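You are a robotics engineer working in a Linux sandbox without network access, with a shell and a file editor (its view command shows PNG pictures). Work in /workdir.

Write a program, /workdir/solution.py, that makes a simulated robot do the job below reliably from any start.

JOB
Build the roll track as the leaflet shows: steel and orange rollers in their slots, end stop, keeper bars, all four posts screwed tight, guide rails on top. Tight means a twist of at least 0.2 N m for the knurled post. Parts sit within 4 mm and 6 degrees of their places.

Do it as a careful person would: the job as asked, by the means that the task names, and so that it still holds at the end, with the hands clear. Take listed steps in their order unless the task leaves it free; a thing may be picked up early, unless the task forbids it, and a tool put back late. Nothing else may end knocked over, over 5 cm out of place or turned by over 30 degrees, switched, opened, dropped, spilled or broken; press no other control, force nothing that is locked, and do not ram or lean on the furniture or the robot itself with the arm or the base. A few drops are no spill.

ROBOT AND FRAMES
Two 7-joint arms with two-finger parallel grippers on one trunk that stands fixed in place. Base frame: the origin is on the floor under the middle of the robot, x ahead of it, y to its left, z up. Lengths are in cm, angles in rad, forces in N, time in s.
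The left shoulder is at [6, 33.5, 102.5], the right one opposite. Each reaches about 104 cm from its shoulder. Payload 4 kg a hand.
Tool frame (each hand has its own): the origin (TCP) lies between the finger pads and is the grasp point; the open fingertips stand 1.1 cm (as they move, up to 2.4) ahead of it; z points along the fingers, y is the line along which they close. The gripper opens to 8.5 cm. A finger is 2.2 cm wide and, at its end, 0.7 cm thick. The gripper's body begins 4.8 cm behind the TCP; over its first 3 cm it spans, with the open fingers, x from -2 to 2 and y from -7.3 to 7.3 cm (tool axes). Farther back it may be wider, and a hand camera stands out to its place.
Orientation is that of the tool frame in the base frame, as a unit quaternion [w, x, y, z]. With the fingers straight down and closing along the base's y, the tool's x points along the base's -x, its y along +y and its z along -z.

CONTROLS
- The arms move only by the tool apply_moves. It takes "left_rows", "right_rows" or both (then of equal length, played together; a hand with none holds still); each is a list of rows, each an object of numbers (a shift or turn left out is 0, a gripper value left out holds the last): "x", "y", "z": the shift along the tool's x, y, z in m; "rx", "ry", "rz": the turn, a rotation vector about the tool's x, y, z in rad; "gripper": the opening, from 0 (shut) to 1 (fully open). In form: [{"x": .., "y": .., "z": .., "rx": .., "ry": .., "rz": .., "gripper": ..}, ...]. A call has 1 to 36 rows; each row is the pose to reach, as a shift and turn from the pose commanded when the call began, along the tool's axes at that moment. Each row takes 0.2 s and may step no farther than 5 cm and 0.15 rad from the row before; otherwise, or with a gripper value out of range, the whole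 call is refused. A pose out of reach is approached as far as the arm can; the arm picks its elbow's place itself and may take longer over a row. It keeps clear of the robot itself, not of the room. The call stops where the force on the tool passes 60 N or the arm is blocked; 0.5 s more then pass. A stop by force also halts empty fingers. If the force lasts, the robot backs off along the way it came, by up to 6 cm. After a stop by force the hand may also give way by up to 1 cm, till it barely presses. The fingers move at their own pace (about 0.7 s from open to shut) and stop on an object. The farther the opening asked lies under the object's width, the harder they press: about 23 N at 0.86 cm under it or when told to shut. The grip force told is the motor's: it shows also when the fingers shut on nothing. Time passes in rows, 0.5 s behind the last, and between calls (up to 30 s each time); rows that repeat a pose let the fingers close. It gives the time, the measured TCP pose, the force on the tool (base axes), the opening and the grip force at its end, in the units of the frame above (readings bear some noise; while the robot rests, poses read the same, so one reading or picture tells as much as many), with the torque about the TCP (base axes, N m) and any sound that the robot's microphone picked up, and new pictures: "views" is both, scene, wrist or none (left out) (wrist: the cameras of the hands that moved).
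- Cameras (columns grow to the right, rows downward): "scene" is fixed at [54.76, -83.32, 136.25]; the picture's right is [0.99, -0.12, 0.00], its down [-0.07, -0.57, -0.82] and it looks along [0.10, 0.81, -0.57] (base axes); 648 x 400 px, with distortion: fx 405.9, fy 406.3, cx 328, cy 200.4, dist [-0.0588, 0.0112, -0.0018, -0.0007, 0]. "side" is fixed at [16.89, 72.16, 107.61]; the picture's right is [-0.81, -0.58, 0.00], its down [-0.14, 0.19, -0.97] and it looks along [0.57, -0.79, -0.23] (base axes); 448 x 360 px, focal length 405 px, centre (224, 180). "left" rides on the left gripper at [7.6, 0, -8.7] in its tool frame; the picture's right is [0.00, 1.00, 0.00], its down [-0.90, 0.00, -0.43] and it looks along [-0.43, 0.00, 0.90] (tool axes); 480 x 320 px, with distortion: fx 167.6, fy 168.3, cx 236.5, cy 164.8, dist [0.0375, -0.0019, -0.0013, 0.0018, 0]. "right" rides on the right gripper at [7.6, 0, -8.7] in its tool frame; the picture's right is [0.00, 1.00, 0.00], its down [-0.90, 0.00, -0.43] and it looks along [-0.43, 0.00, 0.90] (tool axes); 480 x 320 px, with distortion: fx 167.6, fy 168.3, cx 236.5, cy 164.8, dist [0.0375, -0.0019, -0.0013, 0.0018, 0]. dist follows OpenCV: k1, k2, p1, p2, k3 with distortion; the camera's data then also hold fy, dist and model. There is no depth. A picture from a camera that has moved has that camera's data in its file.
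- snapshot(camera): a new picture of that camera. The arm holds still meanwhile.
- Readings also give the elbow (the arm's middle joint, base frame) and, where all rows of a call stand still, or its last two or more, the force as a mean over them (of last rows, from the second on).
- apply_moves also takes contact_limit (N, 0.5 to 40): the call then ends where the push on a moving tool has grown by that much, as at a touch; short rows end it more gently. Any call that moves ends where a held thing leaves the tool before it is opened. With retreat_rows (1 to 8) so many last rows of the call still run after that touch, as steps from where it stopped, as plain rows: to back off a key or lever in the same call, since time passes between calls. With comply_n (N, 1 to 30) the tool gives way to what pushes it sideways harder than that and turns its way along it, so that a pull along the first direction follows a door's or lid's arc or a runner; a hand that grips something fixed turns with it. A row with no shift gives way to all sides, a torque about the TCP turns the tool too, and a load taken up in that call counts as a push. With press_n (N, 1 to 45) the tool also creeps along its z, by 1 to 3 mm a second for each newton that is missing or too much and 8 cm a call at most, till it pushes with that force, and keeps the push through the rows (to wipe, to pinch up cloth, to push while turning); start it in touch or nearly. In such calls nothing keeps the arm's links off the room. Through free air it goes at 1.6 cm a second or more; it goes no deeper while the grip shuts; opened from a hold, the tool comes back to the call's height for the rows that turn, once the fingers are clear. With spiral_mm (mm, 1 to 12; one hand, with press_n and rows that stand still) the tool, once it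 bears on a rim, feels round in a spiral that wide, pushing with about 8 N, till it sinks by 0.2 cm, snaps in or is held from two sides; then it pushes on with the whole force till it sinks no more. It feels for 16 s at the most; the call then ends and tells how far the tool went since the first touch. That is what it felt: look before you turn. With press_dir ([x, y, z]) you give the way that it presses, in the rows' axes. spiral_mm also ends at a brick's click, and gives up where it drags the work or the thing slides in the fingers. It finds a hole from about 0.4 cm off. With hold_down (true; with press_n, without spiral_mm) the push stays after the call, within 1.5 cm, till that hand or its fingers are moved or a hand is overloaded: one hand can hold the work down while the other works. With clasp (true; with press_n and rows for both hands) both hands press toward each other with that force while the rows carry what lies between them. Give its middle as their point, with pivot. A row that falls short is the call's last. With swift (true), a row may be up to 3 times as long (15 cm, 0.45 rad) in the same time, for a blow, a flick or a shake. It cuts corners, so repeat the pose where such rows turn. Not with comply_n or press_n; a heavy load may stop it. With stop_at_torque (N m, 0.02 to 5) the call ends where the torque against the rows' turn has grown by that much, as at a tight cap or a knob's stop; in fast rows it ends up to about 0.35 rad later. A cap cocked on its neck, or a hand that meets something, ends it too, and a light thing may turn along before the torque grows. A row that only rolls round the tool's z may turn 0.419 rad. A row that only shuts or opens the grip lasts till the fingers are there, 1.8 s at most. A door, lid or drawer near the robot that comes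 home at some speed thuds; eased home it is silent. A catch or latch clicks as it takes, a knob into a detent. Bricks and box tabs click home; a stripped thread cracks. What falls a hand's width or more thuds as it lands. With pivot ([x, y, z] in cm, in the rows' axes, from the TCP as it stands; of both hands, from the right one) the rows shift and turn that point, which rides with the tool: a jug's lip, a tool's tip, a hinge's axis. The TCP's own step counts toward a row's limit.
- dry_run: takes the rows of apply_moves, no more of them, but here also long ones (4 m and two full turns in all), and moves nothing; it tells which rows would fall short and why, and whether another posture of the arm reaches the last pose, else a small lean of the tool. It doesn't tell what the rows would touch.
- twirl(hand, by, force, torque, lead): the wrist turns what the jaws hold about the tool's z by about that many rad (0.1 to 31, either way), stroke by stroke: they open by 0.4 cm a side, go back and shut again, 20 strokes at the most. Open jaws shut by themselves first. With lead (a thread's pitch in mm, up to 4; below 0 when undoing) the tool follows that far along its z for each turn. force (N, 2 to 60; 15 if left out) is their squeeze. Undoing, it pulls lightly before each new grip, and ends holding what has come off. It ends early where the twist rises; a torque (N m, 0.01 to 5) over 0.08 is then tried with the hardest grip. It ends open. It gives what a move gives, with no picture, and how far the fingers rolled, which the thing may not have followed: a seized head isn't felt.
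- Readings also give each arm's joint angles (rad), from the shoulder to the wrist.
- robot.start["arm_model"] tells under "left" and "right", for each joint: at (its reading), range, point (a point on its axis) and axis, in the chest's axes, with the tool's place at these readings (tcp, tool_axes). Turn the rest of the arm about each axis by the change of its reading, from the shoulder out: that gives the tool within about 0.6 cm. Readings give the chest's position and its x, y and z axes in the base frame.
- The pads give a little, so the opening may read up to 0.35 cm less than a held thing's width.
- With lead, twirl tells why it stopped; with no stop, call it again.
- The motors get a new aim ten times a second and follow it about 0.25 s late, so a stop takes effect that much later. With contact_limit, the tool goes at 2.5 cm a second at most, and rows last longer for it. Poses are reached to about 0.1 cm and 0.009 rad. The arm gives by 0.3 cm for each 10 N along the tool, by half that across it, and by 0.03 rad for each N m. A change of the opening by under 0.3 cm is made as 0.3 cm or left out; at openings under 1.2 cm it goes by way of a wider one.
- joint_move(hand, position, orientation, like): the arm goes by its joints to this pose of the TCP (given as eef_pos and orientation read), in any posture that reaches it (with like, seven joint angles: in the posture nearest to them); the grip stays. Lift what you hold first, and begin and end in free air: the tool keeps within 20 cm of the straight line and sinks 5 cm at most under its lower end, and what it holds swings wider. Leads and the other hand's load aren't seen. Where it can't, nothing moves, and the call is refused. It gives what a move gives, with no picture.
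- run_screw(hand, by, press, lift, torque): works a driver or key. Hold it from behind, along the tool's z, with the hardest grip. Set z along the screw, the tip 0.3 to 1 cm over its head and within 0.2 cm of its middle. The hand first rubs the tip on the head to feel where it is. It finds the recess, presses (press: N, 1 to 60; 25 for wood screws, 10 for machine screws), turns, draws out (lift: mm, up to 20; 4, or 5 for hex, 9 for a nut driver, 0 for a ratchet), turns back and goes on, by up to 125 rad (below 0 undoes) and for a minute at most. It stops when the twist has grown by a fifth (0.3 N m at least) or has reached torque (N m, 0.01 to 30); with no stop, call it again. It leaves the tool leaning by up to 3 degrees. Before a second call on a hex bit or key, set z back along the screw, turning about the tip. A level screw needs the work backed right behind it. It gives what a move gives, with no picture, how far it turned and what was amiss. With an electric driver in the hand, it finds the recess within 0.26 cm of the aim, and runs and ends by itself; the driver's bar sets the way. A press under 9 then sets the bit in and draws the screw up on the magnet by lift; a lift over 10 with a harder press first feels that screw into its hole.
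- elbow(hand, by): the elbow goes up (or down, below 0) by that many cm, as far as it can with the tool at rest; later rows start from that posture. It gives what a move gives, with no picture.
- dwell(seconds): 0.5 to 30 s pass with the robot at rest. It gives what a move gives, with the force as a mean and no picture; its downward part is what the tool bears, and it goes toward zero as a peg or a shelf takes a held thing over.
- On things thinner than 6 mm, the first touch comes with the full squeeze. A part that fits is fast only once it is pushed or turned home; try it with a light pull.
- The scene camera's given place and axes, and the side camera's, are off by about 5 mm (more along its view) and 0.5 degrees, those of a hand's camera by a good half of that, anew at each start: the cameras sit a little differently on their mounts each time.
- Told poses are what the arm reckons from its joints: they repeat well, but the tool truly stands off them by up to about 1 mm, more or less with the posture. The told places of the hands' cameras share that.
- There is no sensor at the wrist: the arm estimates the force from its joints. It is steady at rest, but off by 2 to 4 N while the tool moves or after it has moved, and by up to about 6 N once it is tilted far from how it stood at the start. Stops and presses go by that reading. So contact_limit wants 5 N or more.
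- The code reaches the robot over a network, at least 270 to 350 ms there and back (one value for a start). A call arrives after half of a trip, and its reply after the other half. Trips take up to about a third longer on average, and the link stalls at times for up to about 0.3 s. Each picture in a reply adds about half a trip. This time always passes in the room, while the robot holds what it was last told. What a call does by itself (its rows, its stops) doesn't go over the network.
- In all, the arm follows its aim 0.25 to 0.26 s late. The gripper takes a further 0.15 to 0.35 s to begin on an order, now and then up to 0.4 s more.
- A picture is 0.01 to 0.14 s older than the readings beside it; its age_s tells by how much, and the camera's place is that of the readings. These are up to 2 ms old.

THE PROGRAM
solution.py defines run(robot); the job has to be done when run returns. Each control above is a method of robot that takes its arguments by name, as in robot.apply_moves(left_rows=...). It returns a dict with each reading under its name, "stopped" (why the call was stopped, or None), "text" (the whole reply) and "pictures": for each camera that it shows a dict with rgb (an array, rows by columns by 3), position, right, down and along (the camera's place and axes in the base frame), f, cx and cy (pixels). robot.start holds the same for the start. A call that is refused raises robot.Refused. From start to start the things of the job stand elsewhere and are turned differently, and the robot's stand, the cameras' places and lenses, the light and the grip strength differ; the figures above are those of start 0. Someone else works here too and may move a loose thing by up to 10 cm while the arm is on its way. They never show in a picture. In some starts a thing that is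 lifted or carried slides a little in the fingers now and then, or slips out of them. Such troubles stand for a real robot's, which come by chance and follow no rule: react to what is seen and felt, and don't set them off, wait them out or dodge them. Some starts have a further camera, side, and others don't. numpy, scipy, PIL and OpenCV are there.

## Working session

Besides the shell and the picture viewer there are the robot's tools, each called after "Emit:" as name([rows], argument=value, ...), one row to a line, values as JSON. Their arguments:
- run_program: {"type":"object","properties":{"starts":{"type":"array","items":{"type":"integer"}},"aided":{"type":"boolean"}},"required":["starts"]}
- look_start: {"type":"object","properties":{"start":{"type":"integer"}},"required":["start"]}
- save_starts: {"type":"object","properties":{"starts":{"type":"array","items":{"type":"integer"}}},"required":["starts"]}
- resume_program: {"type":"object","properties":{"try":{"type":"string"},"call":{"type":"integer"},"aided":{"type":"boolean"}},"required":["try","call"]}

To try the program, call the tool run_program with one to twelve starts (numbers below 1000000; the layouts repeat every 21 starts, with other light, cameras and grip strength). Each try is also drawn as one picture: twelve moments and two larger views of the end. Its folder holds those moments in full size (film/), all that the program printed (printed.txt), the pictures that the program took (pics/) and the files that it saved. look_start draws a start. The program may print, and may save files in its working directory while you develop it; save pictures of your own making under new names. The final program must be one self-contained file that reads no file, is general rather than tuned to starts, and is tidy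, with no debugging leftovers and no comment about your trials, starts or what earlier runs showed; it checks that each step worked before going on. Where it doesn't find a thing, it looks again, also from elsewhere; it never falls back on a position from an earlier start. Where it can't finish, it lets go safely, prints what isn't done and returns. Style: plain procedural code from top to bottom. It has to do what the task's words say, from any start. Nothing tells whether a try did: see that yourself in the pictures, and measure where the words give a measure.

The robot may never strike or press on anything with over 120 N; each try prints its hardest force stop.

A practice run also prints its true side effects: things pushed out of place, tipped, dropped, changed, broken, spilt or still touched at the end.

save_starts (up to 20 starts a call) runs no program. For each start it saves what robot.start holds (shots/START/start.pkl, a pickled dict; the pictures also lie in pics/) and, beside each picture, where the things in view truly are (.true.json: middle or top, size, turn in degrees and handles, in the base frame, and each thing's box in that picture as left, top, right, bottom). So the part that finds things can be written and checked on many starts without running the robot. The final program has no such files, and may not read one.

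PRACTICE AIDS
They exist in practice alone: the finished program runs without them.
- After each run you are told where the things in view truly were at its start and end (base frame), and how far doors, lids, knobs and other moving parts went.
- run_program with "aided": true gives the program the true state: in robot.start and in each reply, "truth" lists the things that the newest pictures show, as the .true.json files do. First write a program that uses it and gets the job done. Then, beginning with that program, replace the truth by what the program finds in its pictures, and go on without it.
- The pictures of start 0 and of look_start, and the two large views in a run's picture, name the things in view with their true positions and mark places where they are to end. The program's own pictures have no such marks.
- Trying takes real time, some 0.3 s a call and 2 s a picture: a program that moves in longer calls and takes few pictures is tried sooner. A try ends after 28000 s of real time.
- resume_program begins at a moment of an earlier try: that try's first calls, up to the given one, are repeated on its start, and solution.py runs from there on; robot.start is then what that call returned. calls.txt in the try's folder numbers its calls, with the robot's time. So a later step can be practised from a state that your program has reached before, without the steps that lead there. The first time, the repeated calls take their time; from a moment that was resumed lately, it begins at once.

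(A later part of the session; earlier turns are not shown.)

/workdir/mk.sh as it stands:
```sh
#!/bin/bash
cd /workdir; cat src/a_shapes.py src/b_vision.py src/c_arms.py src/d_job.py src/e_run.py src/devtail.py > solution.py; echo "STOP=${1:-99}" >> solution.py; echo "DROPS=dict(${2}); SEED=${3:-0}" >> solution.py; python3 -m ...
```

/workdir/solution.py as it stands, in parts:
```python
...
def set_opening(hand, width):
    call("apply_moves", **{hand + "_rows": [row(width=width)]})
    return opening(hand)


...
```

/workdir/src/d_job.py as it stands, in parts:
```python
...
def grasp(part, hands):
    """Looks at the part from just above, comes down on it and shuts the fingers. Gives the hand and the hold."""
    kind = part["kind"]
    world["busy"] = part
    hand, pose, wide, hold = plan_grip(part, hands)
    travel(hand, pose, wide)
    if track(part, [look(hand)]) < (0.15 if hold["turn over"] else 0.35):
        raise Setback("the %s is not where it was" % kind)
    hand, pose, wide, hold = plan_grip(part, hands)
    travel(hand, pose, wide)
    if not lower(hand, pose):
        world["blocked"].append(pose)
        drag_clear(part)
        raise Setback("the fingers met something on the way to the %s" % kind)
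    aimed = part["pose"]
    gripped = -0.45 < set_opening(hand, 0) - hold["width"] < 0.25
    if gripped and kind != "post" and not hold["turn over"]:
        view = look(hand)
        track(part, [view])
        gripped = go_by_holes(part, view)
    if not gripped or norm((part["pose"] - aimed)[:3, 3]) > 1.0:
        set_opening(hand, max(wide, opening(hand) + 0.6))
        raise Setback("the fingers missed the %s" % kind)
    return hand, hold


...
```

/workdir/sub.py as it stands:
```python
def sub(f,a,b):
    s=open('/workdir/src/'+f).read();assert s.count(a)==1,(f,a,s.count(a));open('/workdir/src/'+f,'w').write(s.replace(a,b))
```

View /workdir/pics/a.png

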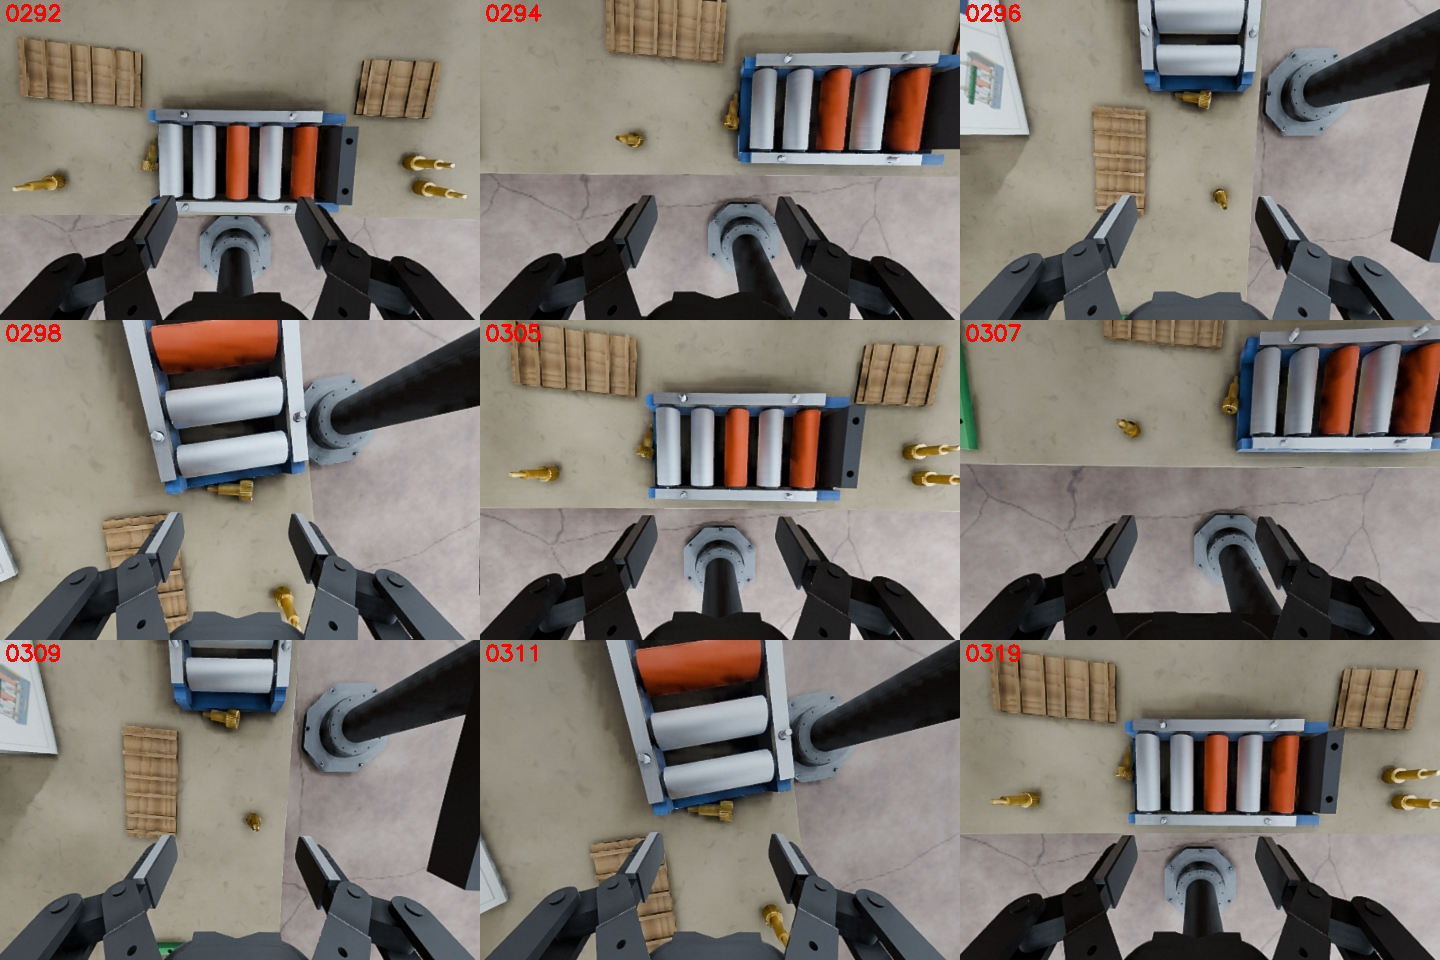

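```bash
cd /workdir; cp -r src src_v4; python3 - <<'E'
from sub import sub
sub('src/d_job.py','''    gripped = -0.45 < set_opening(hand, 0) - hold["width"] < 0.25
''','''    least = 0.7 * hold["width"] if hold["turn over"] else hold["width"] - 0.45
    gripped = least < set_opening(hand, 0) < hold["width"] + 0.25
''')
E
python3 fin.py; cp solution.py final_v3.py; grep -n "note(\|DEV\|pickle\|open(" solution.py
```

```text
unused top: set()
1466 lines; long: []
Traceback (most recent call last):
  File "<stdin>", line 2, in <module>
  File "/workdir/sub.py", line 2, in sub
    s=open('/workdir/src/'+f).read();assert s.count(a)==1,(f,a,s.count(a));open('/workdir/src/'+f,'w').write(s.replace(a,b))
      ~~~~^^^^^^^^^^^^^^^^^^^
FileNotFoundError: [Errno 2] No such file or directory: '/workdir/src/src/d_job.py'
```

```bash
cd /workdir; python3 - <<'E'
from sub import sub
sub('d_job.py','''    gripped = -0.45 < set_opening(hand, 0) - hold["width"] < 0.25
''','''    least = 0.7 * hold["width"] if hold["turn over"] else hold["width"] - 0.45
    gripped = least < set_opening(hand, 0) < hold["width"] + 0.25
''')
E
python3 fin.py; cp solution.py final_v3.py; grep -n "note(\|DEV\|pickle\|open(\|least = 0.7" solution.py
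```

```text
unused top: set()
1467 lines; long: []
1006:    least = 0.7 * hold["width"] if hold["turn over"] else hold["width"] - 0.45
```

Emit:
run_program(starts=[125,126,127,128,129,130,131,132,133,134,135,136])

```text
start 125: the program ran to its end; ended at 1654 s after 478 calls; force stops 0; side effects: none; picture: runs/033_start125/film.png
truly, at the start (base frame, cm): track frame middle [75.1, 0.9, 77.3], turned -79.0 degrees; steel roller middle [74.6, 24.9, 76.4], turned -105.0 degrees; steel roller middle [77.1, -31.6, 76.4], turned -84.0 degrees; rubber brake roller middle [78.3, 38.4, 76.4], turned -105.0 degrees; steel roller middle [76.4, -24.6, 76.4], turned -84.0 degrees; rubber brake roller middle [76.4, 31.6, 76.4], turned -105.0 degrees; end stop middle [71.2, -38.4, 76.5], turned -98.0 degrees; keeper bar middle [60.1, 16.1, 74.4], turned -93.0 degrees; guide rail middle [55.1, 12.2, 74.6], turned -90.0 degrees; keeper bar middle [60.7, -13.9, 74.4], turned -85.0 degrees; guide rail middle [55.7, -14.9, 74.6], turned -90.0 degrees; knurled post middle [55.6, 34.8, 77.0], turned -71.0 degrees; knurled post middle [55.9, -31.9, 77.0], turned -81.0 degrees; knurled post middle [63.0, 37.0, 77.0], turned -106.0 degrees; knurled post middle [62.2, -33.2, 77.0], turned -113.0 degrees; short roller rack middle [76.7, -27.9, 74.5], turned -84.0 degrees
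truly, at the end (base frame, cm): track frame middle [73.1, 1.0, 77.3], turned -79.0 degrees; steel roller middle [70.6, 12.9, 78.0], turned -79.0 degrees; steel roller middle [73.6, -3.0, 78.0], turned -79.0 degrees; rubber brake roller middle [72.8, 2.3, 78.0], turned -79.0 degrees; steel roller middle [71.6, 7.6, 78.0], turned -79.0 degrees; rubber brake roller middle [74.6, -8.3, 78.0], turned -79.0 degrees; end stop middle [75.5, -12.6, 79.5], turned -79.0 degrees; keeper bar middle [79.8, 3.6, 78.9], turned -79.0 degrees; guide rail middle [79.7, 3.6, 84.4], turned -79.0 degrees; keeper bar middle [65.8, 0.9, 78.9], turned -79.0 degrees; guide rail middle [65.7, 0.9, 84.4], turned -79.0 degrees; knurled post middle [64.3, 9.0, 82.4], turned -118.0 degrees; knurled post middle [67.3, -6.9, 82.4], turned -40.0 degrees; knurled post middle [78.3, 11.6, 82.4], turned -154.0 degrees; knurled post middle [81.3, -4.3, 82.4], turned -69.0 degrees; long roller rack middle [76.4, 31.6, 74.5], turned -105.0 degrees
Setback: the keeper bar slipped out of the fingers.
The roll track is built.

start 126: the program ran to its end; ended at 1616 s after 466 calls; force stops 0; side effects: none; picture: runs/033_start126/film.png
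truly, at the start (base frame, cm): track frame middle [75.7, 1.3, 77.3], turned -97.0 degrees; steel roller middle [74.5, 22.7, 76.4], turned -99.0 degrees; steel roller middle [74.3, -30.3, 76.4], turned -77.0 degrees; rubber brake roller middle [76.7, 36.5, 76.4], turned -99.0 degrees; steel roller middle [72.7, -23.5, 76.4], turned -77.0 degrees; rubber brake roller middle [75.6, 29.6, 76.4], turned -99.0 degrees; end stop middle [76.0, -41.9, 76.5], turned -71.0 degrees; keeper bar middle [61.4, 17.1, 74.4], turned -82.0 degrees; guide rail middle [55.7, 15.2, 74.6], turned -87.0 degrees; keeper bar middle [60.4, -14.1, 74.4], turned -88.0 degrees; guide rail middle [56.1, -12.4, 74.6], turned -92.0 degrees; knurled post middle [65.6, 38.8, 77.0], turned -103.0 degrees; knurled post middle [64.6, -39.9, 77.0], turned -75.0 degrees; knurled post middle [60.2, 33.2, 77.0], turned -106.0 degrees; knurled post middle [62.7, -31.7, 77.0], turned -68.0 degrees; long roller rack middle [75.6, 29.8, 74.5], turned -99.0 degrees
truly, at the end (base frame, cm): track frame middle [73.6, 1.2, 77.3], turned -96.0 degrees; steel roller middle [74.7, 13.3, 78.0], turned -96.0 degrees; steel roller middle [73.0, -2.7, 78.0], turned -96.0 degrees; rubber brake roller middle [73.7, 2.6, 78.0], turned -96.0 degrees; steel roller middle [74.1, 8.0, 78.0], turned -96.0 degrees; rubber brake roller middle [72.4, -8.1, 78.0], turned -96.0 degrees; end stop middle [72.0, -12.5, 79.5], turned -96.0 degrees; keeper bar middle [80.8, 1.8, 78.9], turned -96.0 degrees; guide rail middle [80.7, 1.8, 84.4], turned -96.0 degrees; keeper bar middle [66.7, 3.4, 78.9], turned -96.0 degrees; guide rail middle [66.6, 3.3, 84.4], turned -96.0 degrees; knurled post middle [81.7, 9.9, 82.4], turned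 -174.0 degrees; knurled post middle [79.9, -6.2, 82.4], turned -54.0 degrees; knurled post middle [67.5, 11.4, 82.4], turned -170.0 degrees; knurled post middle [65.8, -4.7, 82.4], turned -44.0 degrees; short roller rack middle [73.5, -26.9, 74.5], turned -77.0 degrees
The roll track is built.

start 127: the program ran to its end; ended at 1640 s after 478 calls; force stops 0; side effects: none; picture: runs/033_start127/film.png
truly, at the start (base frame, cm): track frame middle [76.4, -1.3, 77.3], turned -81.0 degrees; steel roller middle [75.3, 26.8, 76.4], turned -99.0 degrees; steel roller middle [77.1, -30.1, 76.4], turned -90.0 degrees; rubber brake roller middle [77.5, 40.7, 76.4], turned -99.0 degrees; steel roller middle [77.1, -23.1, 76.4], turned -90.0 degrees; rubber brake roller middle [76.4, 33.8, 76.4], turned -99.0 degrees; end stop middle [76.1, -40.3, 76.5], turned -64.0 degrees; keeper bar middle [61.4, 13.6, 74.4], turned -90.0 degrees; guide rail middle [56.8, 14.1, 74.6], turned -84.0 degrees; keeper bar middle [61.5, -14.7, 74.4], turned -96.0 degrees; guide rail middle [54.9, -16.4, 74.6], turned -92.0 degrees; knurled post middle [56.0, 32.2, 77.0], turned -72.0 degrees; knurled post middle [64.0, -38.7, 77.0], turned -74.0 degrees; knurled post middle [62.9, 34.8, 77.0], turned -68.0 degrees; knurled post middle [61.5, -31.7, 77.0], turned -69.0 degrees; short roller rack middle [77.1, -26.5, 74.5], turned -90.0 degrees
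truly, at the end (base frame, cm): track frame middle [74.2, -1.4, 77.3], turned -83.0 degrees; steel roller middle [72.4, 10.6, 78.0], turned -83.0 degrees; steel roller middle [74.5, -5.3, 78.0], turned -83.0 degrees; rubber brake roller middle [75.2, -10.7, 78.0], turned -83.0 degrees; steel roller middle [73.1, 5.3, 78.0], turned -83.0 degrees; rubber brake roller middle [74.0, 0.0, 78.0], turned -83.0 degrees; end stop middle [75.9, -15.1, 79.5], turned -83.0 degrees; keeper bar middle [66.9, -1.0, 78.9], turned -83.0 degrees; guide rail middle [66.9, -0.9, 84.4], turned -83.0 degrees; keeper bar middle [81.1, 0.9, 78.9], turned -82.0 degrees; guide rail middle [81.0, 0.8, 84.4], turned -83.0 degrees; knurled post middle [65.9, 7.1, 82.4], turned -123.0 degrees; knurled post middle [82.1, -7.1, 82.4], turned -41.0 degrees; knurled post middle [80.0, 8.9, 82.4], turned -117.0 degrees; knurled post middle [68.0, -9.0, 82.4], turned -24.0 degrees; long roller rack middle [76.4, 33.8, 74.5], turned -99.0 degrees
The roll track is built.

start 128: the program ran to its end; ended at 1771 s after 522 calls; force stops 0; side effects: none; picture: runs/033_start128/film.png
truly, at the start (base frame, cm): track frame middle [76.3, -0.2, 77.3], turned -82.0 degrees; steel roller middle [76.7, 22.1, 76.4], turned -92.0 degrees; steel roller middle [76.3, -28.8, 76.4], turned -99.0 degrees; rubber brake roller middle [77.1, 36.1, 76.4], turned -92.0 degrees; steel roller middle [77.4, -21.9, 76.4], turned -99.0 degrees; rubber brake roller middle [76.9, 29.1, 76.4], turned -92.0 degrees; end stop middle [73.4, -36.7, 76.5], turned -100.0 degrees; keeper bar middle [61.0, 15.1, 74.4], turned -86.0 degrees; guide rail middle [55.3, 17.8, 74.6], turned -83.0 degrees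; keeper bar middle [62.0, -15.1, 74.4], turned -98.0 degrees; guide rail middle [54.1, -11.7, 74.6], turned -88.0 degrees; knurled post middle [66.0, 22.1, 77.0], turned -89.0 degrees; knurled post middle [57.3, -36.0, 77.0], turned -105.0 degrees; knurled post middle [64.1, 35.7, 77.0], turned -92.0 degrees; knurled post middle [64.3, -36.5, 77.0], turned -59.0 degrees
truly, at the end (base frame, cm): track frame middle [74.1, 0.0, 77.3], turned -83.0 degrees; steel roller middle [72.3, 12.1, 78.0], turned -83.0 degrees; steel roller middle [74.4, -3.9, 78.0], turned -83.0 degrees; rubber brake roller middle [73.8, 1.4, 78.0], turned -83.0 degrees; steel roller middle [73.0, 6.7, 78.0], turned -83.0 degrees; rubber brake roller middle [75.1, -9.3, 78.0], turned -83.0 degrees; end stop middle [75.8, -13.7, 79.5], turned -83.0 degrees; keeper bar middle [80.9, 2.4, 78.9], turned -82.0 degrees; guide rail middle [80.9, 2.3, 84.4], turned -83.0 degrees; keeper bar middle [66.8, 0.5, 78.9], turned -83.0 degrees; guide rail middle [66.8, 0.4, 84.4], turned -83.0 degrees; knurled post middle [65.8, 8.5, 82.4], turned -139.0 degrees; knurled post middle [67.9, -7.5, 82.4], turned -69.0 degrees; knurled post middle [79.9, 10.4, 82.4], turned -140.0 degrees; knurled post middle [82.0, -5.7, 82.4], turned -26.0 degrees; long roller rack middle [76.9, 29.3, 74.5], turned -92.0 degrees
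Setback: the guide rail slipped out of the fingers.
The roll track is built.

start 129: the program ran to its end; ended at 1680 s after 486 calls; force stops 0; side effects: none; picture: runs/033_start129/film.png
truly, at the start (base frame, cm): track frame middle [78.2, 0.1, 77.3], turned -89.0 degrees; steel roller middle [73.1, 21.4, 76.4], turned -98.0 degrees; steel roller middle [76.9, -30.0, 76.4], turned -92.0 degrees; rubber brake roller middle [75.0, 35.2, 76.4], turned -98.0 degrees; steel roller middle [77.0, -23.0, 76.4], turned -92.0 degrees; rubber brake roller middle [74.0, 28.3, 76.4], turned -98.0 degrees; end stop middle [66.4, -40.0, 76.5], turned -117.0 degrees; keeper bar middle [61.2, 12.7, 74.4], turned -96.0 degrees; guide rail middle [54.2, 13.0, 74.6], turned -93.0 degrees; keeper bar middle [61.0, -14.5, 74.4], turned -90.0 degrees; guide rail middle [56.4, -14.2, 74.6], turned -93.0 degrees; knurled post middle [55.3, 30.7, 77.0], turned -108.0 degrees; knurled post middle [65.6, -23.5, 77.0], turned -92.0 degrees; knurled post middle [59.9, 33.4, 77.0], turned -77.0 degrees; knurled post middle [64.8, -30.6, 77.0], turned -115.0 degrees; short roller rack middle [77.0, -26.4, 74.5], turned -92.0 degrees
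truly, at the end (base frame, cm): track frame middle [75.8, -0.4, 77.3], turned -90.0 degrees; steel roller middle [75.6, 11.8, 78.0], turned -90.0 degrees; steel roller middle [75.7, -4.3, 78.0], turned -90.0 degrees; rubber brake roller middle [75.7, 1.0, 78.0], turned -90.0 degrees; steel roller middle [75.6, 6.4, 78.0], turned -90.0 degrees; rubber brake roller middle [75.7, -9.8, 78.0], turned -90.0 degrees; end stop middle [75.8, -14.2, 79.5], turned -90.0 degrees; keeper bar middle [82.9, 1.0, 78.9], turned -90.0 degrees; guide rail middle [82.8, 1.1, 84.4], turned -90.0 degrees; keeper bar middle [68.7, 1.0, 78.9], turned -90.0 degrees; guide rail middle [68.6, 0.9, 84.4], turned -90.0 degrees; knurled post middle [68.7, 9.1, 82.4], turned -173.0 degrees; knurled post middle [68.8, -7.1, 82.4], turned -62.0 degrees; knurled post middle [82.9, 9.1, 82.4], turned -163.0 degrees; knurled post middle [83.0, -7.1, 82.4], turned -83.0 degrees; long roller rack middle [74.1, 28.5, 74.5], turned -98.0 degrees
Setback: the post slipped out of the fingers.
The roll track is built.

start 130: the program ran to its end; ended at 1983 s after 573 calls; force stops 0; side effects: none; picture: runs/033_start130/film.png
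truly, at the start (base frame, cm): track frame middle [71.9, -0.2, 77.3], turned -91.0 degrees; steel roller middle [74.5, 22.0, 76.4], turned -99.0 degrees; steel roller middle [77.4, -28.9, 76.4], turned -78.0 degrees; rubber brake roller middle [76.7, 35.8, 76.4], turned -99.0 degrees; steel roller middle [75.9, -22.1, 76.4], turned -78.0 degrees; rubber brake roller middle [75.6, 28.9, 76.4], turned -99.0 degrees; end stop middle [86.8, -39.6, 76.5], turned -121.0 degrees; keeper bar middle [61.0, 14.5, 74.4], turned -90.0 degrees; guide rail middle [56.7, 13.2, 74.6], turned -85.0 degrees; keeper bar middle [60.6, -16.2, 74.4], turned -91.0 degrees; guide rail middle [55.7, -14.8, 74.6], turned -90.0 degrees; knurled post middle [57.6, 33.2, 77.0], turned -70.0 degrees; knurled post middle [63.2, -37.7, 77.0], turned -94.0 degrees; knurled post middle [62.8, 36.7, 77.0], turned -91.0 degrees; knurled post middle [58.2, -32.4, 77.0], turned -123.0 degrees; long roller rack middle [75.6, 29.1, 74.5], turned -99.0 degrees
truly, at the end (base frame, cm): track frame middle [70.1, -0.6, 77.3], turned -92.0 degrees; steel roller middle [70.3, 11.6, 78.0], turned -92.0 degrees; steel roller middle [69.8, -4.6, 78.0], turned -92.0 degrees; rubber brake roller middle [70.1, 0.8, 78.0], turned -92.0 degrees; steel roller middle [70.2, 6.2, 78.0], turned -92.0 degrees; rubber brake roller middle [69.7, -10.0, 78.0], turned -92.0 degrees; end stop middle [69.6, -14.4, 79.5], turned -92.0 degrees; keeper bar middle [77.4, 0.5, 78.9], turned -92.0 degrees; guide rail middle [77.2, 0.5, 84.4], turned -92.0 degrees; keeper bar middle [63.1, 1.1, 78.9], turned -92.0 degrees; guide rail middle [63.0, 1.0, 84.4], turned -92.0 degrees; knurled post middle [63.4, 9.1, 82.4], turned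 -125.0 degrees; knurled post middle [77.0, -7.5, 82.4], turned -59.0 degrees; knurled post middle [77.6, 8.7, 82.4], turned -177.0 degrees; knurled post middle [62.8, -7.1, 82.4], turned -85.0 degrees; long roller rack middle [75.6, 29.1, 74.5], turned -99.0 degrees
Setback: the fingers missed the guide rail.
The roll track is built.

start 131: the program ran to its end; ended at 1653 s after 489 calls; force stops 0; side effects: none; picture: runs/033_start131/film.png
truly, at the start (base frame, cm): track frame middle [72.3, -0.2, 77.3], turned -93.0 degrees; steel roller middle [74.3, 22.3, 76.4], turned -93.0 degrees; steel roller middle [79.6, -29.8, 76.4], turned -98.0 degrees; rubber brake roller middle [74.9, 36.3, 76.4], turned -93.0 degrees; steel roller middle [80.5, -22.9, 76.4], turned -98.0 degrees; rubber brake roller middle [74.6, 29.3, 76.4], turned -93.0 degrees; end stop middle [66.1, -39.8, 76.5], turned -83.0 degrees; keeper bar middle [61.0, 14.5, 74.4], turned -90.0 degrees; guide rail middle [57.4, 17.3, 74.6], turned -90.0 degrees; keeper bar middle [60.5, -14.6, 74.4], turned -93.0 degrees; guide rail middle [55.7, -16.0, 74.6], turned -86.0 degrees; knurled post middle [55.8, 34.4, 77.0], turned -97.0 degrees; knurled post middle [66.2, -26.2, 77.0], turned -108.0 degrees; knurled post middle [63.6, 31.1, 77.0], turned -112.0 degrees; knurled post middle [62.0, -32.7, 77.0], turned -58.0 degrees; long roller rack middle [74.6, 29.4, 74.5], turned -93.0 degrees
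truly, at the end (base frame, cm): track frame middle [70.3, -0.6, 77.3], turned -93.0 degrees; steel roller middle [70.7, 11.6, 78.0], turned -93.0 degrees; steel roller middle [69.9, -4.5, 78.0], turned -93.0 degrees; rubber brake roller middle [70.4, 0.8, 78.0], turned -93.0 degrees; steel roller middle [70.5, 6.2, 78.0], turned -93.0 degrees; rubber brake roller middle [69.6, -9.9, 78.0], turned -93.0 degrees; end stop middle [69.5, -14.4, 79.5], turned -93.0 degrees; keeper bar middle [77.4, 0.4, 78.9], turned -93.0 degrees; guide rail middle [77.4, 0.4, 84.4], turned -93.0 degrees; keeper bar middle [63.2, 1.2, 78.9], turned -93.0 degrees; guide rail middle [63.2, 1.1, 84.4], turned -93.0 degrees; knurled post middle [77.9, 8.5, 82.4], turned -158.0 degrees; knurled post middle [62.9, -6.9, 82.4], turned -80.0 degrees; knurled post middle [63.7, 9.3, 82.4], turned -172.0 degrees; knurled post middle [77.0, -7.6, 82.4], turned -26.0 degrees; long roller rack middle [74.6, 29.3, 74.5], turned -93.0 degrees
Setback: the fingers missed the keeper bar.
The roll track is built.

start 132: the program ran to its end; ended at 1796 s after 522 calls; force stops 0; side effects: none; picture: runs/033_start132/film.png
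truly, at the start (base frame, cm): track frame middle [74.6, 0.2, 77.3], turned -77.0 degrees; steel roller middle [76.0, 22.2, 76.4], turned -88.0 degrees; steel roller middle [77.1, -30.9, 76.4], turned -100.0 degrees; rubber brake roller middle [75.7, 36.2, 76.4], turned -88.0 degrees; steel roller middle [78.4, -24.0, 76.4], turned -100.0 degrees; rubber brake roller middle [75.9, 29.2, 76.4], turned -88.0 degrees; end stop middle [68.5, -38.9, 76.5], turned -82.0 degrees; keeper bar middle [60.7, 14.5, 74.4], turned -91.0 degrees; guide rail middle [55.5, 15.7, 74.6], turned -85.0 degrees; keeper bar middle [60.2, -16.1, 74.4], turned -87.0 degrees; guide rail middle [54.1, -11.9, 74.6], turned -90.0 degrees; knurled post middle [64.2, 37.0, 77.0], turned -109.0 degrees; knurled post middle [55.0, -33.5, 77.0], turned -72.0 degrees; knurled post middle [61.3, 30.5, 77.0], turned -99.0 degrees; knurled post middle [60.4, -32.6, 77.0], turned -92.0 degrees; short roller rack middle [77.8, -27.3, 74.5], turned -100.0 degrees
truly, at the end (base frame, cm): track frame middle [72.6, 0.4, 77.3], turned -79.0 degrees; steel roller middle [69.9, 12.3, 78.0], turned -79.0 degrees; steel roller middle [73.1, -3.5, 78.0], turned -79.0 degrees; rubber brake roller middle [72.2, 1.7, 78.0], turned -79.0 degrees; steel roller middle [71.0, 7.0, 78.0], turned -79.0 degrees; rubber brake roller middle [74.2, -8.9, 78.0], turned -78.0 degrees; end stop middle [75.2, -13.2, 79.5], turned -79.0 degrees; keeper bar middle [79.2, 3.2, 78.9], turned -79.0 degrees; guide rail middle [79.1, 3.2, 84.4], turned -79.0 degrees; keeper bar middle [65.2, 0.3, 78.9], turned -79.0 degrees; guide rail middle [65.3, 0.3, 84.4], turned -79.0 degrees; knurled post middle [77.6, 11.1, 82.4], turned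 -150.0 degrees; knurled post middle [80.8, -4.8, 82.4], turned -26.0 degrees; knurled post middle [63.7, 8.3, 82.4], turned -143.0 degrees; knurled post middle [66.9, -7.6, 82.4], turned -40.0 degrees; long roller rack middle [75.9, 29.2, 74.5], turned -89.0 degrees
The roll track is built.

start 133: the program ran to its end; ended at 1964 s after 579 calls; force stops 0; side effects: none; picture: runs/033_start133/film.png
truly, at the start (base frame, cm): track frame middle [75.8, -1.0, 77.3], turned -82.0 degrees; steel roller middle [78.8, 24.7, 76.4], turned -85.0 degrees; steel roller middle [74.2, -29.1, 76.4], turned -93.0 degrees; rubber brake roller middle [77.5, 38.6, 76.4], turned -85.0 degrees; steel roller middle [74.6, -22.1, 76.4], turned -93.0 degrees; rubber brake roller middle [78.1, 31.6, 76.4], turned -85.0 degrees; end stop middle [76.6, -39.2, 76.5], turned -72.0 degrees; keeper bar middle [60.7, 14.3, 74.4], turned -88.0 degrees; guide rail middle [54.4, 14.0, 74.6], turned -86.0 degrees; keeper bar middle [60.3, -15.4, 74.4], turned -92.0 degrees; guide rail middle [54.6, -16.8, 74.6], turned -91.0 degrees; knurled post middle [57.9, 38.0, 77.0], turned -121.0 degrees; knurled post middle [57.3, -34.1, 77.0], turned -112.0 degrees; knurled post middle [66.1, 30.3, 77.0], turned -60.0 degrees; knurled post middle [62.1, -31.9, 77.0], turned -74.0 degrees; long roller rack middle [78.1, 31.8, 74.5], turned -85.0 degrees
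truly, at the end (base frame, cm): track frame middle [73.6, -1.0, 77.3], turned -83.0 degrees; steel roller middle [72.0, 11.0, 78.0], turned -83.0 degrees; steel roller middle [73.8, -5.0, 78.0], turned -83.0 degrees; rubber brake roller middle [74.4, -10.4, 78.0], turned -83.0 degrees; steel roller middle [72.6, 5.6, 78.0], turned -83.0 degrees; rubber brake roller middle [73.3, 0.3, 78.0], turned -83.0 degrees; end stop middle [75.1, -14.8, 79.5], turned -83.0 degrees; keeper bar middle [66.3, -0.5, 78.9], turned -84.0 degrees; guide rail middle [66.3, -0.5, 84.4], turned -83.0 degrees; keeper bar middle [80.4, 1.2, 78.9], turned -83.0 degrees; guide rail middle [80.4, 1.1, 84.4], turned -83.0 degrees; knurled post middle [79.5, 9.2, 82.4], turned -170.0 degrees; knurled post middle [81.4, -6.9, 82.4], turned -75.0 degrees; knurled post middle [65.4, 7.6, 82.4], turned -109.0 degrees; knurled post middle [67.3, -8.5, 82.4], turned -37.0 degrees; short roller rack middle [74.4, -25.5, 74.5], turned -93.0 degrees
Setback: the guide rail slipped out of the fingers.
Setback: the guide rail does not yet lie as it should.
Setback: the fingers missed the keeper bar.
Setback: the keeper bar slipped out of the fingers.
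The roll track is built.

start 134: the program ran to its end; ended at 1792 s after 541 calls; force stops 0; side effects: none; picture: runs/033_start134/film.png
truly, at the start (base frame, cm): track frame middle [73.3, 1.1, 77.3], turned -95.0 degrees; steel roller middle [73.6, 24.5, 76.4], turned -110.0 degrees; steel roller middle [71.9, -26.9, 76.4], turned -95.0 degrees; rubber brake roller middle [78.3, 37.7, 76.4], turned -110.0 degrees; steel roller middle [72.5, -20.0, 76.4], turned -95.0 degrees; rubber brake roller middle [75.9, 31.1, 76.4], turned -110.0 degrees; end stop middle [75.9, -36.3, 76.5], turned -111.0 degrees; keeper bar middle [60.6, 15.7, 74.4], turned -88.0 degrees; guide rail middle [54.0, 14.9, 74.6], turned -91.0 degrees; keeper bar middle [59.7, -12.1, 74.4], turned -91.0 degrees; guide rail middle [54.2, -14.3, 74.6], turned -88.0 degrees; knurled post middle [54.9, 35.0, 77.0], turned -76.0 degrees; knurled post middle [58.2, -35.1, 77.0], turned -71.0 degrees; knurled post middle [63.4, 32.1, 77.0], turned -104.0 degrees; knurled post middle [66.2, -35.5, 77.0], turned -94.0 degrees; long roller rack middle [76.0, 31.2, 74.5], turned -110.0 degrees
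truly, at the end (base frame, cm): track frame middle [71.4, 1.2, 77.3], turned -95.0 degrees; steel roller middle [72.2, 13.3, 78.0], turned -95.0 degrees; steel roller middle [70.9, -2.7, 78.0], turned -95.0 degrees; rubber brake roller middle [71.5, 2.6, 78.0], turned -95.0 degrees; steel roller middle [71.8, 8.0, 78.0], turned -95.0 degrees; rubber brake roller middle [70.4, -8.1, 78.0], turned -95.0 degrees; end stop middle [70.1, -12.6, 79.5], turned -95.0 degrees; keeper bar middle [78.6, 2.0, 78.9], turned -95.0 degrees; guide rail middle [78.5, 2.0, 84.4], turned -95.0 degrees; keeper bar middle [64.4, 3.3, 78.9], turned -95.0 degrees; guide rail middle [64.3, 3.1, 84.4], turned -95.0 degrees; knurled post middle [79.3, 10.1, 82.4], turned -142.0 degrees; knurled post middle [63.7, -4.9, 82.4], turned -52.0 degrees; knurled post middle [65.1, 11.3, 82.4], turned -168.0 degrees; knurled post middle [77.9, -6.1, 82.4], turned 145.0 degrees; long roller rack middle [76.0, 31.2, 74.5], turned -110.0 degrees
Setback: the post slipped out of the fingers.
Setback: the post slipped out of the fingers.
Setback: the post does not yet lie as it should.
Setback: the post does not yet lie as it should.
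The roll track is built.

start 135: the program ran to its end; ended at 1844 s after 508 calls; force stops 0; side effects: none; picture: runs/033_start135/film.png
truly, at the start (base frame, cm): track frame middle [77.8, 0.0, 77.3], turned -80.0 degrees; steel roller middle [75.8, 23.8, 76.4], turned -94.0 degrees; steel roller middle [76.1, -31.2, 76.4], turned -84.0 degrees; rubber brake roller middle [76.8, 37.8, 76.4], turned -94.0 degrees; steel roller middle [75.4, -24.2, 76.4], turned -84.0 degrees; rubber brake roller middle [76.3, 30.8, 76.4], turned -94.0 degrees; end stop middle [72.0, -40.3, 76.5], turned -87.0 degrees; keeper bar middle [61.5, 12.3, 74.4], turned -92.0 degrees; guide rail middle [56.2, 17.5, 74.6], turned -87.0 degrees; keeper bar middle [63.3, -15.3, 74.4], turned -89.0 degrees; guide rail middle [55.0, -15.9, 74.6], turned -93.0 degrees; knurled post middle [57.4, 36.1, 77.0], turned -79.0 degrees; knurled post middle [56.7, -33.5, 77.0], turned -90.0 degrees; knurled post middle [62.4, 30.6, 77.0], turned -94.0 degrees; knurled post middle [61.4, -36.6, 77.0], turned -100.0 degrees; long roller rack middle [76.3, 30.9, 74.5], turned -94.0 degrees
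truly, at the end (base frame, cm): track frame middle [75.7, 0.1, 77.3], turned -80.0 degrees; steel roller middle [73.4, 12.1, 78.0], turned -80.0 degrees; steel roller middle [76.1, -3.8, 78.0], turned -80.0 degrees; rubber brake roller middle [75.5, 1.5, 78.0], turned -80.0 degrees; steel roller middle [74.3, 6.8, 78.0], turned -80.0 degrees; rubber brake roller middle [77.0, -9.1, 78.0], turned -80.0 degrees; end stop middle [77.9, -13.5, 79.5], turned -80.0 degrees; keeper bar middle [82.5, 2.7, 78.9], turned -80.0 degrees; guide rail middle [82.4, 2.6, 84.4], turned -80.0 degrees; keeper bar middle [68.3, 0.2, 78.9], turned -80.0 degrees; guide rail middle [68.4, 0.2, 84.4], turned -80.0 degrees; knurled post middle [81.1, 10.7, 82.4], turned -130.0 degrees; knurled post middle [69.8, -7.7, 82.4], turned -46.0 degrees; knurled post middle [67.1, 8.3, 82.4], turned -136.0 degrees; knurled post middle [83.8, -5.3, 82.4], turned -35.0 degrees; long roller rack middle [76.3, 30.9, 74.5], turned -94.0 degrees
The roll track is built.

start 136: the program ran to its end; ended at 1778 s after 521 calls; force stops 0; side effects: none; picture: runs/033_start136/film.png
truly, at the start (base frame, cm): track frame middle [76.7, -0.1, 77.3], turned -94.0 degrees; steel roller middle [73.2, 23.3, 76.4], turned -108.0 degrees; steel roller middle [78.1, -31.0, 76.4], turned -96.0 degrees; rubber brake roller middle [77.6, 36.6, 76.4], turned -108.0 degrees; steel roller middle [78.8, -24.0, 76.4], turned -96.0 degrees; rubber brake roller middle [75.4, 30.0, 76.4], turned -108.0 degrees; end stop middle [70.6, -39.8, 76.5], turned -80.0 degrees; keeper bar middle [61.5, 17.1, 74.4], turned -96.0 degrees; guide rail middle [55.2, 14.5, 74.6], turned -93.0 degrees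; keeper bar middle [60.8, -9.7, 74.4], turned -89.0 degrees; guide rail middle [54.4, -18.8, 74.6], turned -92.0 degrees; knurled post middle [55.9, 31.5, 77.0], turned -80.0 degrees; knurled post middle [57.4, -35.1, 77.0], turned -54.0 degrees; knurled post middle [60.6, 36.9, 77.0], turned -61.0 degrees; knurled post middle [65.0, -33.0, 77.0], turned -102.0 degrees; long roller rack middle [75.5, 30.1, 74.5], turned -108.0 degrees
truly, at the end (base frame, cm): track frame middle [74.4, -0.7, 77.3], turned -94.0 degrees; steel roller middle [75.1, 11.5, 78.0], turned -94.0 degrees; steel roller middle [74.0, -4.6, 78.0], turned -94.0 degrees; rubber brake roller middle [74.4, 0.7, 78.0], turned -94.0 degrees; steel roller middle [74.7, 6.1, 78.0], turned -94.0 degrees; rubber brake roller middle [73.6, -10.0, 78.0], turned -94.0 degrees; end stop middle [73.4, -14.5, 79.5], turned -94.0 degrees; keeper bar middle [81.6, 0.3, 78.9], turned -94.0 degrees; guide rail middle [81.5, 0.2, 84.4], turned -94.0 degrees; keeper bar middle [67.4, 1.3, 78.9], turned -94.0 degrees; guide rail middle [67.3, 1.1, 84.4], turned -94.0 degrees; knurled post middle [68.0, 9.3, 82.4], turned -137.0 degrees; knurled post middle [81.0, -7.8, 82.4], turned -32.0 degrees; knurled post middle [82.1, 8.3, 82.4], turned -129.0 degrees; knurled post middle [66.9, -6.9, 82.4], turned -141.0 degrees; long roller rack middle [75.5, 30.1, 74.5], turned -108.0 degrees
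Setback: the fingers missed the guide rail.
Setback: the guide rail slipped out of the fingers.
The roll track is built.
```

```bash
cd /workdir; cat t_lst.py; cat op.py; cat t_over.py; ls runs/033_start136 runs/033_start136/film; ls runs/033_start136/pics | head -8; ls runs/033_start136/pics | wc -l
```

```text
from op import *
import sys
run=sys.argv[1];a,b=int(sys.argv[2]),int(sys.argv[3])
print(' | '.join('%d%s %s'%(n,picture(run,n)[0][0],picture(run,n)[2][:3,3].round(1).tolist()) for n in numbers(run) if a<=n<=b))
# offline views from the pictures of a final run
from ov import *
import ov,json,os
def picture(run,n):
    f=glob.glob('/workdir/runs/%s/pics/%03d_*.json'%(run,n))[0];p=json.load(open(f));h=f.split('_')[-1][:-5]
    p['rgb']=cv2.imread(f[:-4]+'png')[:,:,::-1]
    C=np.array([p[k] for k in('right','down','along')]).T
    a=np.arctan2(.43,.90);M=np.array([[0,1,0],[-np.cos(a),0,-np.sin(a)],[-np.sin(a),0,np.cos(a)]]).T
    T=np.eye(4);T[:3,:3]=Rotation.from_matrix(C@M.T).as_matrix();T[:3,3]=np.array(p['position'])-T[:3,:3]@CAMERA_MOUNT
    return h,p,T
def loadp(run,n,width=8.5):
    h,p,T=picture(run,n);world['tool'][h]=T;return make_view(h,p,T,width)
def numbers(run): return sorted({int(os.path.basename(f)[:3]) for f in glob.glob('/workdir/runs/%s/pics/*.json'%run)}-{0})
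def start(run):
    f='/tmp/w_%s.pkl'%run
    if os.path.exists(f): world.clear();world.update(pickle.load(open(f,'rb')));return
    class R: start=pickle.load(open('/workdir/shots/0/start.pkl','rb'))
    begin(R);ns=iter(numbers(run));keep=ov.look_with_both,ov.swing,ov.note
    ov.look_with_both=lambda s:[loadp(run,next(ns)) for _ in 'lr'];ov.swing=lambda *a:0;ov.note=lambda *a:0
    survey();ov.look_with_both,ov.swing,ov.note=keep
    pickle.dump({k:v for k,v in world.items() if k!='robot'},open(f,'wb'))
def sheet(ims):
    if len(ims)%2: ims.append(0*ims[0])
    cv2.imwrite('/workdir/pics/a.png',np.vstack([np.hstack(ims[i:i+2]) for i in range(0,len(ims),2)]))
import re,sys,numpy as np
# start posts (x,y,yaw), end posts (x,y,yaw), frame end (x,y,yaw)
D={
116:([(58.2,35.9,-112),(64.8,-23.9,-90),(66.5,32.4,-95),(56.7,-33.6,-124)],[(78.2,6.9,-173),(63.6,-9.0,-76),(64.0,7.2,-153),(77.8,-9.3,-94)],-91),
117:([(57.4,32.8,-75),(57.1,-33.4,-94),(62.6,36.0,-107),(61.6,-31.3,-91)],[(69.5,8.3,-140),(83.5,-8,-57),(83.7,8.2,175),(69.3,-7.9,-58)],-91),
121:([(57.2,34.9,-100),(57.7,-31.9,-93),(58.0,30.3,-89),(64.7,-31.0,-61)],[(83.2,10.8,-162),(82.2,-5.4,-68),(69.1,11.7,-151),(68,-4.5,-34)],-94),
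122:([(63.2,38.9,-117),(57.0,-35.0,-76),(61.7,31.4,-91),(64.6,-32.7,-88)],[(78.6,12,-161),(82.3,-3.8,-28),(64.8,8.8,-134),(68.4,-7,-41)],-77),
123:([(56.3,31.3,-67),(54.1,-32.0,-85),(63.1,33.5,-100),(63.7,-30.5,-81)],[(64.2,8.3,-126),(77.8,-8.4,-57),(78.3,7.8,-159),(63.6,-7.9,-51)],-92),
124:([(57.0,33.7,-119),(58.3,-34.0,-81),(65.3,32.6,-72),(66.6,-21.4,-100)],[(77.5,8.5,-176),(77.8,-7.6,-49),(63.3,8.3,-131),(63.6,-7.9,-96)],-89),
118:([(64.7,22.1,-91),(58.5,-37.7,-99),(65.9,34.6,-96),(60.2,-32.7,-101)],[(67.3,10.1,-157),(79.9,-7.4,-77),(81.5,8.7,-158),(65.7,-6,-79)],-96),
119:([(57.9,36.7,-81),(55.6,-35.6,-112),(65.8,19.5,-106),(62.8,-35.9,-56)],[(80,8.1,-141),(64.2,-6.5,-125),(65.9,9.6,158),(78.3,-8,-30)],-96),
120:([(55.1,35.2,-104),(59.0,-31.8,-90),(64.4,34.6,-60),(66.5,-30.5,-92)],[(76.7,11.4,-168),(76.8,-4.8,-73),(62.5,11.3,-124),(62.6,-4.9,-70)],-89)}
import pickle,glob
exec(open('src/a_shapes.py').read())
for s,(a,b,fy) in D.items():
    L=open('runs/031_start%d/log.txt'%s).read()
    cps=sorted(glob.glob('runs/031_start%d/cp*.pkl'%s))
    w=pickle.load(open(cps[12],'rb'))[2]; f0=np.degrees(yaw_of(w['frame']['pose']))
    rot=(fy-f0+90)%180-90
    out=[]
    for blk in L.split('CAPTURE')[1:]:
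        m=re.match(r' (\w+) from \(\[([-\d.]+), ([-\d.]+)\], ([-\d.]+)\) tool yaw ([-\d.]+) .* grip ([\d.]+)',blk)
        x,y,y0,y1,g=map(float,m.groups()[1:])
        i=int(np.argmin([np.hypot(x-p[0],y-p[1]) for p in a]))
        over=(a[i][2]+y1-y0-(b[i][2]-rot)+180)%360-180
        st=re.findall(r'stroke ([\d.]+) (\w+)',blk.split('== step')[0])
        out.append('%5.1f (n%d)'%(over,len(st)))
    print(s,'grip',g,*out,'crack' in L)
runs/033_start136:
calls.txt
film
film.png
pics
printed.txt
solution.py

runs/033_start136/film:
00_0s.png
01_61s.png
02_98s.png
03_154s.png
04_221s.png
05_315s.png
06_497s.png
07_687s.png
08_1062s.png
09_1279s.png
10_1534s.png
11_1778s.png
000_left.json
000_left.png
000_right.json
000_right.png
000_scene.json
000_scene.png
000_side.json
000_side.png
230
```

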